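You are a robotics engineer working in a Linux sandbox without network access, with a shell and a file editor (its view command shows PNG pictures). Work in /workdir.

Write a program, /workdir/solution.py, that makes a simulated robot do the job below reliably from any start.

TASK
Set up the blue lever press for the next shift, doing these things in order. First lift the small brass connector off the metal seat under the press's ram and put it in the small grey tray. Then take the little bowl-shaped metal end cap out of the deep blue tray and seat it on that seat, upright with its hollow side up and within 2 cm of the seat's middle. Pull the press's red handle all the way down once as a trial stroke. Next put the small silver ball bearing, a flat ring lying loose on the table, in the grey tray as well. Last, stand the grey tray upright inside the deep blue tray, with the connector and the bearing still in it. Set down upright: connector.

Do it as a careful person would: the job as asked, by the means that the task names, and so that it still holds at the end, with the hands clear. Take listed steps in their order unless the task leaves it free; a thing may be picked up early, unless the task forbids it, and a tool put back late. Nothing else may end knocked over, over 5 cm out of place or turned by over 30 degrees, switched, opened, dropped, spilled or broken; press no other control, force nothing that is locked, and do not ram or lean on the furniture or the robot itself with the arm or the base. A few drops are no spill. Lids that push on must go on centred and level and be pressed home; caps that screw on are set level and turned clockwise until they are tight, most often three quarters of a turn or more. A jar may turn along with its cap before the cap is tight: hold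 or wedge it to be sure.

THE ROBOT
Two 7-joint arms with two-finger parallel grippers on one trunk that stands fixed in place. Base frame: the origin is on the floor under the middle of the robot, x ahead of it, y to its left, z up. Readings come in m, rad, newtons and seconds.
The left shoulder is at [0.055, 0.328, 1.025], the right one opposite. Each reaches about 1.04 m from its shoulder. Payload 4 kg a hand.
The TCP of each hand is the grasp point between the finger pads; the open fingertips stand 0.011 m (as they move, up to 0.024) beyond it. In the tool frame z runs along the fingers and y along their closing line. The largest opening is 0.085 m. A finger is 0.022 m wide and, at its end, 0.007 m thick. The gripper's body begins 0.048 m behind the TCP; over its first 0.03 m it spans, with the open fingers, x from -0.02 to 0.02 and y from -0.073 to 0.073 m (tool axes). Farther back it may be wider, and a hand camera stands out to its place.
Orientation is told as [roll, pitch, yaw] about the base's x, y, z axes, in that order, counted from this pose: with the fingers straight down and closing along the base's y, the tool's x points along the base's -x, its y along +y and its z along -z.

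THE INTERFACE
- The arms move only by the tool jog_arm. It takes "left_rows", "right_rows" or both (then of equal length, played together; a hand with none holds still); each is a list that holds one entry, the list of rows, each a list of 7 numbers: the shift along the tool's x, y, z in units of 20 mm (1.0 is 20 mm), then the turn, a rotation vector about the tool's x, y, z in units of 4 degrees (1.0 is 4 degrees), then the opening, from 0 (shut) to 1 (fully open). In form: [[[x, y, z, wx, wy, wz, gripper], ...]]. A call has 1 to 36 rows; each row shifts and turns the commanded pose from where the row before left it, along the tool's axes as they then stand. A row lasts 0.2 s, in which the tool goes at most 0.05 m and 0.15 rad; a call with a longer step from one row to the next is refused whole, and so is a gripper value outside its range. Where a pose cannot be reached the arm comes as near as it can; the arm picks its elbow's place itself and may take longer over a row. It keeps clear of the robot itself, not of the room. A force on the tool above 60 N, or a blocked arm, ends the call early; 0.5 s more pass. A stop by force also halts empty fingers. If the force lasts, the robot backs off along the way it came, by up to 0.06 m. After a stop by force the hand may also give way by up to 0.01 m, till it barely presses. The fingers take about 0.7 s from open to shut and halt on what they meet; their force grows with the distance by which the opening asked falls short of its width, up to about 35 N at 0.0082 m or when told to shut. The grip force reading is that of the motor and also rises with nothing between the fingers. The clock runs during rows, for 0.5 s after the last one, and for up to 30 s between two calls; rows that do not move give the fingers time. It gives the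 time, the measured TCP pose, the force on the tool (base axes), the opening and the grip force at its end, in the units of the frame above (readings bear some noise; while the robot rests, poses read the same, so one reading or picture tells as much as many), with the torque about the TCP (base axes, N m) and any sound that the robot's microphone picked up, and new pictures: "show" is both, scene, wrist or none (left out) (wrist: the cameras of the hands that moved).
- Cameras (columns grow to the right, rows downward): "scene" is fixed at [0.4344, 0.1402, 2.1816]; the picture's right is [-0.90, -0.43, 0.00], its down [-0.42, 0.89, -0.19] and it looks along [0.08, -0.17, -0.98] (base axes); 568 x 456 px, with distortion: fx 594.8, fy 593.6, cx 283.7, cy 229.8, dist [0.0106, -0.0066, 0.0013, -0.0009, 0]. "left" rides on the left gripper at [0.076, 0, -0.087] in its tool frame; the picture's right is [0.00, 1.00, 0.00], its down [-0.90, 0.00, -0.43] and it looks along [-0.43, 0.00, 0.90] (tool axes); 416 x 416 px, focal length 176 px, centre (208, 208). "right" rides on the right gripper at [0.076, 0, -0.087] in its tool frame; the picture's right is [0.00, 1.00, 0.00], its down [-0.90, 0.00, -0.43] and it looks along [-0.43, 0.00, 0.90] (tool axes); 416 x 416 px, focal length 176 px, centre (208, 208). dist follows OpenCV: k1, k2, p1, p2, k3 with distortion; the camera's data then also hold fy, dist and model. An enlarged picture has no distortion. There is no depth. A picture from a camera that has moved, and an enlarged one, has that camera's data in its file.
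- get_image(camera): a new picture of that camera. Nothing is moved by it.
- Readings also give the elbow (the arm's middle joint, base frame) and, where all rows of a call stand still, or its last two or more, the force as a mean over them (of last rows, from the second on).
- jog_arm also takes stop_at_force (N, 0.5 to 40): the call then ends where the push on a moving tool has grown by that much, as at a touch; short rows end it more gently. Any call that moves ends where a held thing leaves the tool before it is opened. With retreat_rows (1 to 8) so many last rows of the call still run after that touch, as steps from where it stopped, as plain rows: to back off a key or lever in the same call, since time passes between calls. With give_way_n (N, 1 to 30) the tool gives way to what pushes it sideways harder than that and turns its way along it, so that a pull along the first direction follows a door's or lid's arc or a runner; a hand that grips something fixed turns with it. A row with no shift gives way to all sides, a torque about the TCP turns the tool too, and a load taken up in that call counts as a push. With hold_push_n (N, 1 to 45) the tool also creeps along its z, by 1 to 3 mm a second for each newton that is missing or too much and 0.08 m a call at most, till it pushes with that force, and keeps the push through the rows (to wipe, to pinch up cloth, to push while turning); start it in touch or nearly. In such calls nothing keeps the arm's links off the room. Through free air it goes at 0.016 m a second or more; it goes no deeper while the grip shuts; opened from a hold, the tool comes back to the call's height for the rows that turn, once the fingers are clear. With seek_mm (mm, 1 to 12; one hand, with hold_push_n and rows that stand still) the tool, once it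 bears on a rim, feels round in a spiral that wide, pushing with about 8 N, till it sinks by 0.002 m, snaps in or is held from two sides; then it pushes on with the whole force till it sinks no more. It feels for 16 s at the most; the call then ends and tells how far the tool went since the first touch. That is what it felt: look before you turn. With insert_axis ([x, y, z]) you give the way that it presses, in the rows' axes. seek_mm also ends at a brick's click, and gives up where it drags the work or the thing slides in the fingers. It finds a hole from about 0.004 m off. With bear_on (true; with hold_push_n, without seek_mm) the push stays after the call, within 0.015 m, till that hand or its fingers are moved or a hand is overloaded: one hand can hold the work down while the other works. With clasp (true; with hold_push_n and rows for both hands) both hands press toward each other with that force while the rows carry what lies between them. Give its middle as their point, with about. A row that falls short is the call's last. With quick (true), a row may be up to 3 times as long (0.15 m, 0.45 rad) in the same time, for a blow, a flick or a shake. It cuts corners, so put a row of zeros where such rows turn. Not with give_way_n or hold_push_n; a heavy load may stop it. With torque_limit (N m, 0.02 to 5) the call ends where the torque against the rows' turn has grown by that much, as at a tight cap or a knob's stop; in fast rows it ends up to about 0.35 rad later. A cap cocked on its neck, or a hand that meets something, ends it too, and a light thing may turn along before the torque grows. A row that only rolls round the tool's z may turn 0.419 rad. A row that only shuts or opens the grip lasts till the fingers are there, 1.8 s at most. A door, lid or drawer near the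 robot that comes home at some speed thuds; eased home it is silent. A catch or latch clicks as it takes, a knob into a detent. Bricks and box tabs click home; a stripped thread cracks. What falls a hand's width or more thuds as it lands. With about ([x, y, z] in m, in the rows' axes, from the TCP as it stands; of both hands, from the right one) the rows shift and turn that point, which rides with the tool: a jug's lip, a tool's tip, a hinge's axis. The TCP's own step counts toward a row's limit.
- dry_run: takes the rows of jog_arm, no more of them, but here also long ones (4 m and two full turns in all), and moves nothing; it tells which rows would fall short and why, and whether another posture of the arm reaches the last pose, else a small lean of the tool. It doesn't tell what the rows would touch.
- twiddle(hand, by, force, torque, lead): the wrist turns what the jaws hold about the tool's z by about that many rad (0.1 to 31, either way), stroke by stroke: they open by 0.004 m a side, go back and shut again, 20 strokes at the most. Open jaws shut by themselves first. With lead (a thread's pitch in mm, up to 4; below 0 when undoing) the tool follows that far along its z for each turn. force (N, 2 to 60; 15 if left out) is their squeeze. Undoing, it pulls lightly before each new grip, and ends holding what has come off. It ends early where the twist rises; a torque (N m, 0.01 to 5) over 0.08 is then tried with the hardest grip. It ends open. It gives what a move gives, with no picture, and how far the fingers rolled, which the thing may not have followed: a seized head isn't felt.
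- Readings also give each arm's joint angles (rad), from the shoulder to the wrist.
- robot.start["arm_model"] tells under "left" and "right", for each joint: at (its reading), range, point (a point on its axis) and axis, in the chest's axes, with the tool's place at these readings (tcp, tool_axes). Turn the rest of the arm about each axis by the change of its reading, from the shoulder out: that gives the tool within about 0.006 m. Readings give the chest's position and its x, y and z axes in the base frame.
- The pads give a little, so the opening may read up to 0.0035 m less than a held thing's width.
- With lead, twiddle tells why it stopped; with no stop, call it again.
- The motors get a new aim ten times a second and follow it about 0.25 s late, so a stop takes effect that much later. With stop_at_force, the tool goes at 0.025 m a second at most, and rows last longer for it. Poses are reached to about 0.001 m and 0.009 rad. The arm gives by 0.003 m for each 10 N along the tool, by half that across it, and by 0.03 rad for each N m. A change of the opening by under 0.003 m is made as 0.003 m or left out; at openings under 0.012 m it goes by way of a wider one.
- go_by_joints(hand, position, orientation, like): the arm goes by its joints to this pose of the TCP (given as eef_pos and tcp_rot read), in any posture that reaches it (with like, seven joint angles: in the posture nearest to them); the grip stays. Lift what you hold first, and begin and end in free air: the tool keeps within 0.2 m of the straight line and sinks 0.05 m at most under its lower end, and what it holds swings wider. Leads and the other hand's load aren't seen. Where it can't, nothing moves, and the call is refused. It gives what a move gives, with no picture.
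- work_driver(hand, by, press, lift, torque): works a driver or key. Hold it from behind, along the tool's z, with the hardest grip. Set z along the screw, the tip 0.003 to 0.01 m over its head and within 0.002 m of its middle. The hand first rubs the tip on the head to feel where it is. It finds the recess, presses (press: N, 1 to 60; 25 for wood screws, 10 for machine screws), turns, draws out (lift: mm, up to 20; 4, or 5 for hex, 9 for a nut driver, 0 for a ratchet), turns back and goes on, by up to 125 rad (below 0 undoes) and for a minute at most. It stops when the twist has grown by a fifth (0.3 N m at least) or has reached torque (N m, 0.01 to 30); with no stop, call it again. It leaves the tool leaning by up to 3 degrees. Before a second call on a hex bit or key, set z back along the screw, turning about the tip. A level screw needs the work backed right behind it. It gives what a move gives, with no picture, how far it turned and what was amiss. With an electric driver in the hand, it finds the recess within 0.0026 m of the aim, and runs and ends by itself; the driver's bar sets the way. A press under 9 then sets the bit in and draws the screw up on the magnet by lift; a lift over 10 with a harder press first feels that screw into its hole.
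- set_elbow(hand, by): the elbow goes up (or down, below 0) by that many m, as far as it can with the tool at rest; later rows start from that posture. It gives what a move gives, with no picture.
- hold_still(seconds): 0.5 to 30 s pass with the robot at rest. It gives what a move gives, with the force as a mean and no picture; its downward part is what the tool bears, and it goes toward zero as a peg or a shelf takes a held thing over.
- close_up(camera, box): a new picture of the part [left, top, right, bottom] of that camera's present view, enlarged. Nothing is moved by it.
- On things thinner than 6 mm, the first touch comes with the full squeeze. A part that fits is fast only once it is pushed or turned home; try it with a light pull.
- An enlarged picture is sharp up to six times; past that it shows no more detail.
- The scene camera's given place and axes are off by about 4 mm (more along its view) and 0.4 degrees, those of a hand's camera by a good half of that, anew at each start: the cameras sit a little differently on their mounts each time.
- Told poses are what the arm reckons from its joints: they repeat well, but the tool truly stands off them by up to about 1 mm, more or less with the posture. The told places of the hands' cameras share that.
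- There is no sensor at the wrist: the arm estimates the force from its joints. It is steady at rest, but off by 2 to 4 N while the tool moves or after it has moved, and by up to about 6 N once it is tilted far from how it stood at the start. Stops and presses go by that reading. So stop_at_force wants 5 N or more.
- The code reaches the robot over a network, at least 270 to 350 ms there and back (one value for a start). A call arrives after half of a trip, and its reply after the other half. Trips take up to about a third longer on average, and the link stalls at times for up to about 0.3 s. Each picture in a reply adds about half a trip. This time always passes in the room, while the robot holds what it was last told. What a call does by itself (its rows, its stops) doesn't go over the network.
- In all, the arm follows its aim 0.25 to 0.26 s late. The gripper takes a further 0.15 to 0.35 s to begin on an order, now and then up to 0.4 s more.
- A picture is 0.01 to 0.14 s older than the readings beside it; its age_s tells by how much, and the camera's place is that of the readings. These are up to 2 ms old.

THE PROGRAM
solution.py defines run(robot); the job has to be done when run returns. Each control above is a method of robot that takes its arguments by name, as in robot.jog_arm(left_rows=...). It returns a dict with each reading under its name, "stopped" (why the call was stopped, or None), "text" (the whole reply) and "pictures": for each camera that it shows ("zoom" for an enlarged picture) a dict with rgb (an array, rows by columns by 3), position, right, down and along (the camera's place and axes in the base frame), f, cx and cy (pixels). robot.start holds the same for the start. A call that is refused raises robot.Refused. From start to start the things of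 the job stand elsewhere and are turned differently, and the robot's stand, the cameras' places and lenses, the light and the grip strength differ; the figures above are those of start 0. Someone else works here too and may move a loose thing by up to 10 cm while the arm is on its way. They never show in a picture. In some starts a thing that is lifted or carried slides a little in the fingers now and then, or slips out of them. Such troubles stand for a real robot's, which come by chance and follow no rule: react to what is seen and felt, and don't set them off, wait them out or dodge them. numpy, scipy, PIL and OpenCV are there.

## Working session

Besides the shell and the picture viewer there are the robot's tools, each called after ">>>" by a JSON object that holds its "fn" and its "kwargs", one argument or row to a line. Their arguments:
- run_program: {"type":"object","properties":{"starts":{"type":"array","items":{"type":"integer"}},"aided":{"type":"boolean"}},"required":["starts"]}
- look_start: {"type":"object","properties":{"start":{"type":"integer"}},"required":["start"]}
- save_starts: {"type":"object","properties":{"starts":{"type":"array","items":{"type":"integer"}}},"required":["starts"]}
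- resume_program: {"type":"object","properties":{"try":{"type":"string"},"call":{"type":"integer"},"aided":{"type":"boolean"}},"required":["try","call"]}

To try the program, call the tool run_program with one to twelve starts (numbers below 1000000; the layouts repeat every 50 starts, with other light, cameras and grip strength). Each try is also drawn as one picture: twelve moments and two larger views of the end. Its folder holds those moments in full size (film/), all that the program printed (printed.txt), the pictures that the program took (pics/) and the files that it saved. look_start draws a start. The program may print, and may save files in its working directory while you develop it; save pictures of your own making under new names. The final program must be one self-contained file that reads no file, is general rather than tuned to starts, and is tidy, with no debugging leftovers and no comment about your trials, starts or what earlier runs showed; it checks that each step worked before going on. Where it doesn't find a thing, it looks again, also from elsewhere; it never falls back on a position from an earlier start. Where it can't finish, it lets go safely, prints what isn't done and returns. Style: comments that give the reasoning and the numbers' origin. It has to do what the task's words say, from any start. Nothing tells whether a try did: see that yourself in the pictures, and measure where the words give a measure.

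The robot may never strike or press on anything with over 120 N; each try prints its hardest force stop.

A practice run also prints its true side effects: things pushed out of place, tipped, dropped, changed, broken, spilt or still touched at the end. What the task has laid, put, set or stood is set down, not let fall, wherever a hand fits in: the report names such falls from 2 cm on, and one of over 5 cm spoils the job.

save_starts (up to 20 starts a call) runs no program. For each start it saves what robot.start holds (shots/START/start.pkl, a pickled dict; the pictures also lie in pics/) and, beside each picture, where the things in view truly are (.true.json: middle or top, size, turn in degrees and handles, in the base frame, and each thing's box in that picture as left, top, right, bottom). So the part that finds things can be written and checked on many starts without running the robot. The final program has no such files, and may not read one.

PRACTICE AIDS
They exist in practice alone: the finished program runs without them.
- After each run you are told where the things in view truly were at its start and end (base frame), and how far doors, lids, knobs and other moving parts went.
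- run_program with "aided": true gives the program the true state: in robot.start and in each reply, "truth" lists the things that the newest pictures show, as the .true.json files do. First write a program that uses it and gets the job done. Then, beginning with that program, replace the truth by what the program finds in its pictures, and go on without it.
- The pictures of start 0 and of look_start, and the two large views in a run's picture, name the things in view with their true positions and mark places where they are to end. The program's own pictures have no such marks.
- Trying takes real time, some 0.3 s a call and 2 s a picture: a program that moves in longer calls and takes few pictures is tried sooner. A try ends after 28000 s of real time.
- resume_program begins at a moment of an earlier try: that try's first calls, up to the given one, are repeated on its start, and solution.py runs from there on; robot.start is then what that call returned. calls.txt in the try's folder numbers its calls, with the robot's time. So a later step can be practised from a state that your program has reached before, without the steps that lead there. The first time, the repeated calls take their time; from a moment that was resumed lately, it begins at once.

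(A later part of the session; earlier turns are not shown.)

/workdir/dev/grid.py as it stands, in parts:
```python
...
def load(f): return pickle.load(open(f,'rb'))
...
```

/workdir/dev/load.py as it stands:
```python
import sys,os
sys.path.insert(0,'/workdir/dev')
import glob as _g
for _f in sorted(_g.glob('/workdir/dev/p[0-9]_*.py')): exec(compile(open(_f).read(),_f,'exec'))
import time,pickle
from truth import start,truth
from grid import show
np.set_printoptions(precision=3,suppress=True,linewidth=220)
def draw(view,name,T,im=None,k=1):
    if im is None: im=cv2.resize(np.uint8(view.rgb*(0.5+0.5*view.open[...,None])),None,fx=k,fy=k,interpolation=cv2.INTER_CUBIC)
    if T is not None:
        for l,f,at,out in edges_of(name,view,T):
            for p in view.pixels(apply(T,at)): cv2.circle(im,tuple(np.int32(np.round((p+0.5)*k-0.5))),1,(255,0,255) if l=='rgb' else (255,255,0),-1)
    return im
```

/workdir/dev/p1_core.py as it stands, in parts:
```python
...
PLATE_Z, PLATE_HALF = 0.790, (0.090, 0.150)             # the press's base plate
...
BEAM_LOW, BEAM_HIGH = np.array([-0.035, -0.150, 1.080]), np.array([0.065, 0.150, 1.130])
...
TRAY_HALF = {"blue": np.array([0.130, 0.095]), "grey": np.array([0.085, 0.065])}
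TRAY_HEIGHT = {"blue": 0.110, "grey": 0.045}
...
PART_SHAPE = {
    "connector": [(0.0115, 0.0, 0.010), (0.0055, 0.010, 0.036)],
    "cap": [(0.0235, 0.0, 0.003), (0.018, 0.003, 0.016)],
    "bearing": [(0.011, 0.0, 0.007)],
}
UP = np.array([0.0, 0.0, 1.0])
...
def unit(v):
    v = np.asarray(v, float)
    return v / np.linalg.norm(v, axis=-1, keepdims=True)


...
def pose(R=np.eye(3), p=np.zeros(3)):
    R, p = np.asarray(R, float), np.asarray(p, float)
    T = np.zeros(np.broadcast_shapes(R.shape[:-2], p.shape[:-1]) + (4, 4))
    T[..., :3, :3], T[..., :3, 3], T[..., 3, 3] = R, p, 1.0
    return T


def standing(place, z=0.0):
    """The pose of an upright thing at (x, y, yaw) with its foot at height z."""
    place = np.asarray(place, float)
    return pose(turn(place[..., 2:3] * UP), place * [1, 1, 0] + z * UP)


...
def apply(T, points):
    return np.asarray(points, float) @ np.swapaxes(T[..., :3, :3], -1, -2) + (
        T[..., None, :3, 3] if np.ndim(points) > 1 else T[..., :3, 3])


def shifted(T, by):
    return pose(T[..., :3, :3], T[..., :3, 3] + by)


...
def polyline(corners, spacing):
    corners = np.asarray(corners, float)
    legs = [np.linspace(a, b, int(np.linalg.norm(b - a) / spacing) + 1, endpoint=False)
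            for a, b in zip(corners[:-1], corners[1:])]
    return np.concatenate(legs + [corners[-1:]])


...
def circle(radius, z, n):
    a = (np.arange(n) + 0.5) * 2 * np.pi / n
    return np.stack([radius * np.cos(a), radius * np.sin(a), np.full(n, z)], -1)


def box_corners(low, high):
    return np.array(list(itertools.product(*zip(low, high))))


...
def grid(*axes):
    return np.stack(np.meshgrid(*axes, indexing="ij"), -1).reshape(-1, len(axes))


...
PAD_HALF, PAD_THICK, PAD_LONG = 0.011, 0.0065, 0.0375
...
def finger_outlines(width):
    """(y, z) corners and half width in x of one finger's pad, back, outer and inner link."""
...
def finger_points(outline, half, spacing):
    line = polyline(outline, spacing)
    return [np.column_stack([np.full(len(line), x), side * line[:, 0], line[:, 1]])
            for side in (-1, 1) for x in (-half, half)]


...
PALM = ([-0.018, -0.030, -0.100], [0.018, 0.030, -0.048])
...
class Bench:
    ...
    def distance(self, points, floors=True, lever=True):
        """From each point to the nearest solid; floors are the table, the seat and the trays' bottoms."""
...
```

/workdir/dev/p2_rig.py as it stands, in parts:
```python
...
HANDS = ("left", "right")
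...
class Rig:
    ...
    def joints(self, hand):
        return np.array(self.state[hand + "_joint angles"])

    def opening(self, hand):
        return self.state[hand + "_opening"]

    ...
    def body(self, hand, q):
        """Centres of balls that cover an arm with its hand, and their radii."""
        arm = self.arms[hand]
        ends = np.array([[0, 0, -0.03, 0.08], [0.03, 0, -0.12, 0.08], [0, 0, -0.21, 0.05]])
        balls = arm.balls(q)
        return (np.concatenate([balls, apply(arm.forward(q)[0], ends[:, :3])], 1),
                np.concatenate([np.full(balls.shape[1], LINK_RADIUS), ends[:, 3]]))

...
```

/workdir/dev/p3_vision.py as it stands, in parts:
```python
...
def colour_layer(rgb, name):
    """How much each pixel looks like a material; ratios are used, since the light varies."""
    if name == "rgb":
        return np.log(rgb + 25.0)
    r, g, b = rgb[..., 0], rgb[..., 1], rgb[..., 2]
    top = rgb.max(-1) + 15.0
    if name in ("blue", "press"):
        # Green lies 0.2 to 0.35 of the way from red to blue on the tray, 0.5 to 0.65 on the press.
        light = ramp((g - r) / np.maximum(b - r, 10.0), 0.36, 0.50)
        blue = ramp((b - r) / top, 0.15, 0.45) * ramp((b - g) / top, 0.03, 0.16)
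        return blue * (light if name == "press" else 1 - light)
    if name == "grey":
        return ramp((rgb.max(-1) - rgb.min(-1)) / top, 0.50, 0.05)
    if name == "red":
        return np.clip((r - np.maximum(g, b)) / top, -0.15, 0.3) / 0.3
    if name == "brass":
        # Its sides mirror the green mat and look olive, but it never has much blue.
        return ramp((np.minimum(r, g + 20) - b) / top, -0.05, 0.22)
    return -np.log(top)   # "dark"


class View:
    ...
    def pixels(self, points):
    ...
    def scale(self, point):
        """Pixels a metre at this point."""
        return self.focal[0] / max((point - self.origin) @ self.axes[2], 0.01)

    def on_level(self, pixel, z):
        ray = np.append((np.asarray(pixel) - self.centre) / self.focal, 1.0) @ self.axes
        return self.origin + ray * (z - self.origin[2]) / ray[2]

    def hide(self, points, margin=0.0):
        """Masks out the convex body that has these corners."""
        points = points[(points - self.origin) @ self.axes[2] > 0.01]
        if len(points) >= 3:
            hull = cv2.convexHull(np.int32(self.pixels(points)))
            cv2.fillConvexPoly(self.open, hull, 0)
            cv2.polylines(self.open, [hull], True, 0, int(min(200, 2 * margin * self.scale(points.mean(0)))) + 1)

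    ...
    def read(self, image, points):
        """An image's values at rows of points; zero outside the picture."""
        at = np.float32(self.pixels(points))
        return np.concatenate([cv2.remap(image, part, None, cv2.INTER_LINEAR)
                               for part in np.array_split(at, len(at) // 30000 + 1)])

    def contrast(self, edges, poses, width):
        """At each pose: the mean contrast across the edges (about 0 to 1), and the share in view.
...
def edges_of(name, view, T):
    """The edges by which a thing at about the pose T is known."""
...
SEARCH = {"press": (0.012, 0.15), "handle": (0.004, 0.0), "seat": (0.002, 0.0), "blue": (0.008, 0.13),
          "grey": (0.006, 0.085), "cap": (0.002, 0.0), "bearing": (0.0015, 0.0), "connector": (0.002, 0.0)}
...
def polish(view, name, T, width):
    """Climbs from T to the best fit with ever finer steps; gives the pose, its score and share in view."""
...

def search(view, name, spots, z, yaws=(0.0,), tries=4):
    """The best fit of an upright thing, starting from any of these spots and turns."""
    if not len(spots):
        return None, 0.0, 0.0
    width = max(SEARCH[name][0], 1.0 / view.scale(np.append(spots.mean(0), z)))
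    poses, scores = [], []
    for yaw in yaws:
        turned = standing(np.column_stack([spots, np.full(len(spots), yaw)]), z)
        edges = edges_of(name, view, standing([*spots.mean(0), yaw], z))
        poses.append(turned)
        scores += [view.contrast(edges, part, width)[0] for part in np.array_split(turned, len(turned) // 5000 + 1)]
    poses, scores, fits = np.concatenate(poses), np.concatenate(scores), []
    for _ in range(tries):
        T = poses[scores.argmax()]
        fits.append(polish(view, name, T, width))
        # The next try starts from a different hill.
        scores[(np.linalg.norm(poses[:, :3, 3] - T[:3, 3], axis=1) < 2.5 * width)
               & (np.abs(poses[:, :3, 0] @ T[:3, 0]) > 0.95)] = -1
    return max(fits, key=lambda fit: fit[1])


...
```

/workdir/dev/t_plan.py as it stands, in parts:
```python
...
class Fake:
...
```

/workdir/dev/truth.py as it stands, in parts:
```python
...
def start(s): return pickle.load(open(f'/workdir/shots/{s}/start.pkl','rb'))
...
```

View /workdir/m.png

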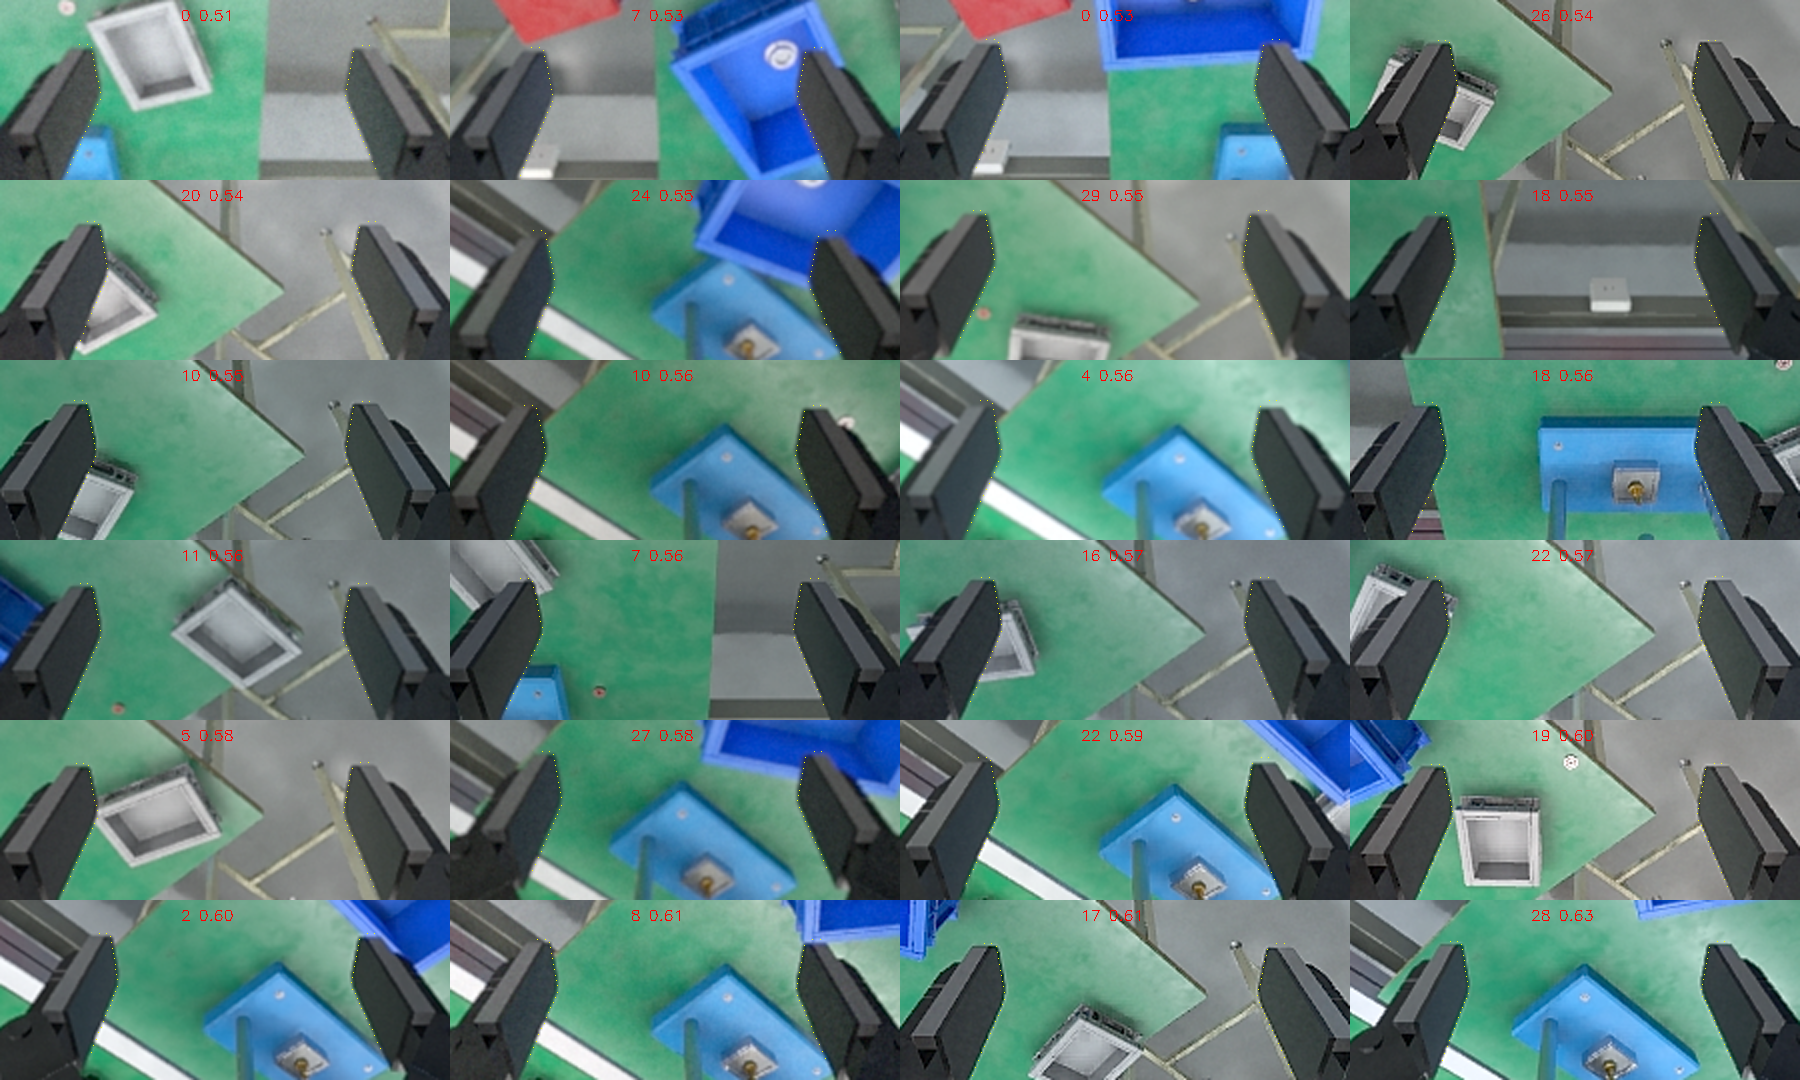

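```bash
cd /workdir/dev && python - <<'EOF'
s=open('p3_vision.py').read()
s=s.replace('''    return -np.log(top)   # "dark"''','''    return -top / 150   # "dark"''')
a=s.index("    def on_level(self"); b=s.index("    def hide(self")
s=s[:a]+'''    def rays(self, pixels):
        xy = (np.asarray(pixels) - self.centre) / self.focal
        return unit(np.concatenate([xy, np.ones_like(xy[..., :1])], -1)) @ self.axes

    def on_level(self, pixel, z):
        ray = self.rays(pixel)
        return self.origin + ray * (z - self.origin[2]) / ray[2]

    def shade(self, bench, z):
        """Masks out the pixels whose rays meet something before they come down to height z."""
        rows, columns = self.open.shape
        rays = self.rays(grid(np.arange(1.5, rows, 4), np.arange(1.5, columns, 4))[:, ::-1])
        end = (z - self.origin[2]) / np.minimum(rays[:, 2], -0.02)
        gone = np.zeros(len(rays))
        for _ in range(40):   # each ray may safely go on as far as the nearest solid is away
            on = gone < end
            gone[on] += np.maximum(bench.distance(self.origin + gone[on, None] * rays[on], False), 0) * 1.2
        free = np.uint8(gone >= end).reshape(len(np.arange(1.5, rows, 4)), -1)
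        self.open &= cv2.resize(free, (columns, rows), interpolation=cv2.INTER_NEAREST)

    def shows(self, points):
        return self.read(self.open, points[:, None])[:, 0] > 0

'''+s[b:]
a=s.index("def search(view")
s=s[:a]+'''def search(view, name, spots, turns, tries=4):
    """The best fit of a thing, starting from any of these spots in any of these turns."""
    if not len(spots):
        return None, 0.0, 0.0
    width = max(SEARCH[name][0], 1.0 / view.scale(spots.mean(0)))
    poses, scores = [], []
    for R in turns:
        edges = edges_of(name, view, shifted(R, spots.mean(0)))
        poses.append(shifted(R, spots))
        scores += [view.contrast(edges, part, width)[0] for part in np.array_split(poses[-1], len(spots) // 5000 + 1)]
    poses, scores, fits = np.concatenate(poses), np.concatenate(scores), []
    while len(fits) < tries and scores.max() > -1:
        T = poses[scores.argmax()]
        fits.append(polish(view, name, T, width))
        # The next try starts from a different hill.
        scores[(np.linalg.norm(poses[:, :3, 3] - T[:3, 3], axis=1) < 2.5 * width)
               & (np.abs(poses[:, :3, 0] @ T[:3, 0]) > 0.95)] = -1
    return max(fits, key=lambda fit: fit[1])


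def disc(centre, radius, step):
    line = np.arange(-int(radius / step), int(radius / step) + 1) * step
    offsets = grid(line, line, [0.0])
    return centre + offsets[np.linalg.norm(offsets, axis=1) <= radius]


def yawed(degrees):
    return standing(np.radians(degrees)[:, None] * UP)


def find_press(view):
    """The press is the largest light blue patch; it faces the robot to within a right angle."""
    count, labels, stats, centres = cv2.connectedComponentsWithStats(np.uint8(view.layer("press", 3) > 0.4))
    fits = [(None, 0.0, 0.0)]
    for i in 1 + np.argsort(-stats[1:, cv2.CC_STAT_AREA])[:2]:
        guess = view.on_level(centres[i], (PLATE_Z + BEAM_HIGH[2]) / 2) * [1, 1, 0]
        turns = yawed(np.degrees(np.arctan2(guess[1], guess[0])) + np.arange(-90, 91, 6))
        fits.append(search(view, "press", disc(guess, 0.15, 0.015), turns))
    return max(fits, key=lambda fit: fit[1])


def height_of(name):
    return TRAY_HEIGHT[name] if name in TRAY_HALF else PART_SHAPE[name][-1][2]


def find_thing(view, name, spots):
    """Searches only those spots where the thing's colour shows."""
    layer, size, least = {"blue": ("blue", 0.04, 0.3), "grey": ("grey", 0.025, 0.4), "cap": ("grey", 0.010, 0.3),
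                          "bearing": ("red", 0.004, -0.35), "connector": ("brass", 0.004, 0.2)}[name]
    if len(spots):
        points = spots + min(height_of(name), 0.008 if name in PART_SHAPE else 1.0) * UP
        colour = view.read(view.layer(layer, size * view.scale(points.mean(0))), points[:, None])[:, 0]
        spots = spots[(colour > least) & view.shows(points)]
    return search(view, name, spots, yawed(np.arange(0, 180, 6) if name in TRAY_HALF else np.zeros(1)))


def mount_error(view, tool):
    """Where a hand's camera truly sits against its told place (tool axes), from the open fingertips."""
    y, z, at, out = 0.0430, 0.0105, [], []
    lines = [([[PAD_HALF, y, z], [-PAD_HALF, y, z], [-PAD_HALF, y, z - 0.030]], [0, -1, 0]),
             ([[PAD_HALF, y + 0.006, z], [PAD_HALF, y, z]], [0.8, 0, 0.6])]
    for (corners, outward), side in itertools.product(lines, ([1, 1, 1], [1, -1, 1])):
        at.append(polyline(corners, 0.0012)[1:-1] * side)
        out.append(np.tile(np.multiply(outward, side), (len(at[-1]), 1)))
    edges = [("dark", 0.4, np.concatenate(at), np.concatenate(out))]
    best, near = np.zeros(3), np.arange(-4, 5)
    for width, stride in ((0.003, 0.0015), (0.0015, 0.0007), (0.0007, 0.0003), (0.0007, 0.0001)):
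        steps = best + grid(near, near, near) * stride
        best = steps[view.contrast(edges, tool @ pose(p=steps), width)[0].argmax()]
    return -best


class Eyes:
    """Takes pictures, corrected for how the cameras sit and masked where the robot is in the way."""

    def __init__(self, rig):
        self.rig = rig
        self.first = {camera: View(picture) for camera, picture in rig.state["pictures"].items()}
        self.first_tool = {hand: rig.tool(hand) for hand in HANDS}
        self.mount = {hand: np.zeros(3) for hand in HANDS}
        self.scene_shift = np.zeros(3)
        for hand in HANDS:
            tips = View(self.picture(hand, rig.tool(hand)[:3, 3], 0.06))
            self.mount[hand] = mount_error(tips, rig.tool(hand))

    def picture(self, camera, centre=None, radius=0.0):
        """The camera's whole view, or an enlargement that takes in a ball round centre."""
        if centre is not None:
            lens = self.first[camera]
            if camera in HANDS:
                centre = apply(self.first_tool[camera] @ np.linalg.inv(self.rig.tool(camera)), centre)
            size = np.array(lens.open.shape[::-1])
            half = size * max(radius * lens.scale(centre) / size.min(), 1 / 12)   # sharp up to six times
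            if half[0] < 0.45 * size[0]:
                middle = np.clip(lens.pixels(centre), half, size - half)
                box = np.round([*(middle - half), *(middle + half)]).astype(int).tolist()
                return self.rig.robot.close_up(camera=camera, box=box)["pictures"]["zoom"]
        return self.rig.robot.get_image(camera=camera)["pictures"][camera]

    def view(self, camera, centre=None, radius=0.0):
        rig, picture = self.rig, self.picture(camera, centre, radius)
        if camera == "scene":
            view = View(picture, self.scene_shift)
            for hand in HANDS:
                centres, radii = rig.body(hand, rig.joints(hand)[None])
                for ball, r in zip(centres[0], radii):
                    cv2.circle(view.open, np.int32(view.pixels(ball)).tolist(), int(r * view.scale(ball)), 0, -1)
            return view
        tool = rig.tool(camera)
        view = View(picture, tool[:3, :3] @ self.mount[camera])
        view.hide(apply(tool, box_corners(*PALM)))
        for outline, half in finger_outlines(rig.opening(camera)):
            sides = finger_points(outline, half, 1.0)
            for finger in (sides[:2], sides[2:]):
                view.hide(apply(tool, np.concatenate(finger)), 0.001)
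        return view
'''
open('p3_vision.py','w').write(s)
EOF
python - <<'EOF'
import sys; sys.path.insert(0,'/workdir/dev')
from t_plan import *
E=[]
for s in range(30):
    st=start(s); rig=Rig(Fake(st))
    for h in HANDS: E.append(mount_error(View(st['pictures'][h]),rig.tool(h))*1e3)
E=np.array(E); print(E.mean(0),E.std(0),E[:2])
print(st['pictures'].keys(), {k:v for k,v in st['pictures']['left'].items() if k!='rgb'})
p=pickle.load(open('/workdir/runs/004_start0/a2.pkl','rb')); print({k:v for k,v in p.items() if k not in('rgb','st','truth')})
EOF
ls /workdir/runs/006_start0/pics | head; cat /workdir/runs/006_start0/calls.txt | head -5 | cut -c1-200
```

```text
[0.623 0.03  0.287] [1.797 1.662 2.483] [[ 2.2  1.7  1.2]
 [ 0.7 -2.5  1.6]]
dict_keys(['scene', 'right', 'left']) {'position': array([0.298, 0.335, 1.216]), 'right': array([-0.002,  1.   , -0.001]), 'down': array([0.902, 0.002, 0.431]), 'along': array([ 0.431,  0.   , -0.902]), 'f': 176.4, 'cx': 208.0, 'cy': 208.0, 'age_s': 0.036}
{'position': array([ 0.438, -0.243,  1.016]), 'right': array([-0.002,  1.   , -0.001]), 'down': array([0.902, 0.002, 0.431]), 'along': array([ 0.431,  0.   , -0.902]), 'f': 1048.6, 'cx': 213.9, 'cy': 374.4, 'age_s': 0.052}
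000_left.json
000_left.png
000_right.json
000_right.png
000_scene.json
000_scene.png
001_scene.json
001_scene.png
019_left.json
019_left.png
1 0.2 s get_image
2 2.1 s jog_arm
3 5.8 s go_by_joints
4 9.4 s go_by_joints
5 13.0 s go_by_joints
```

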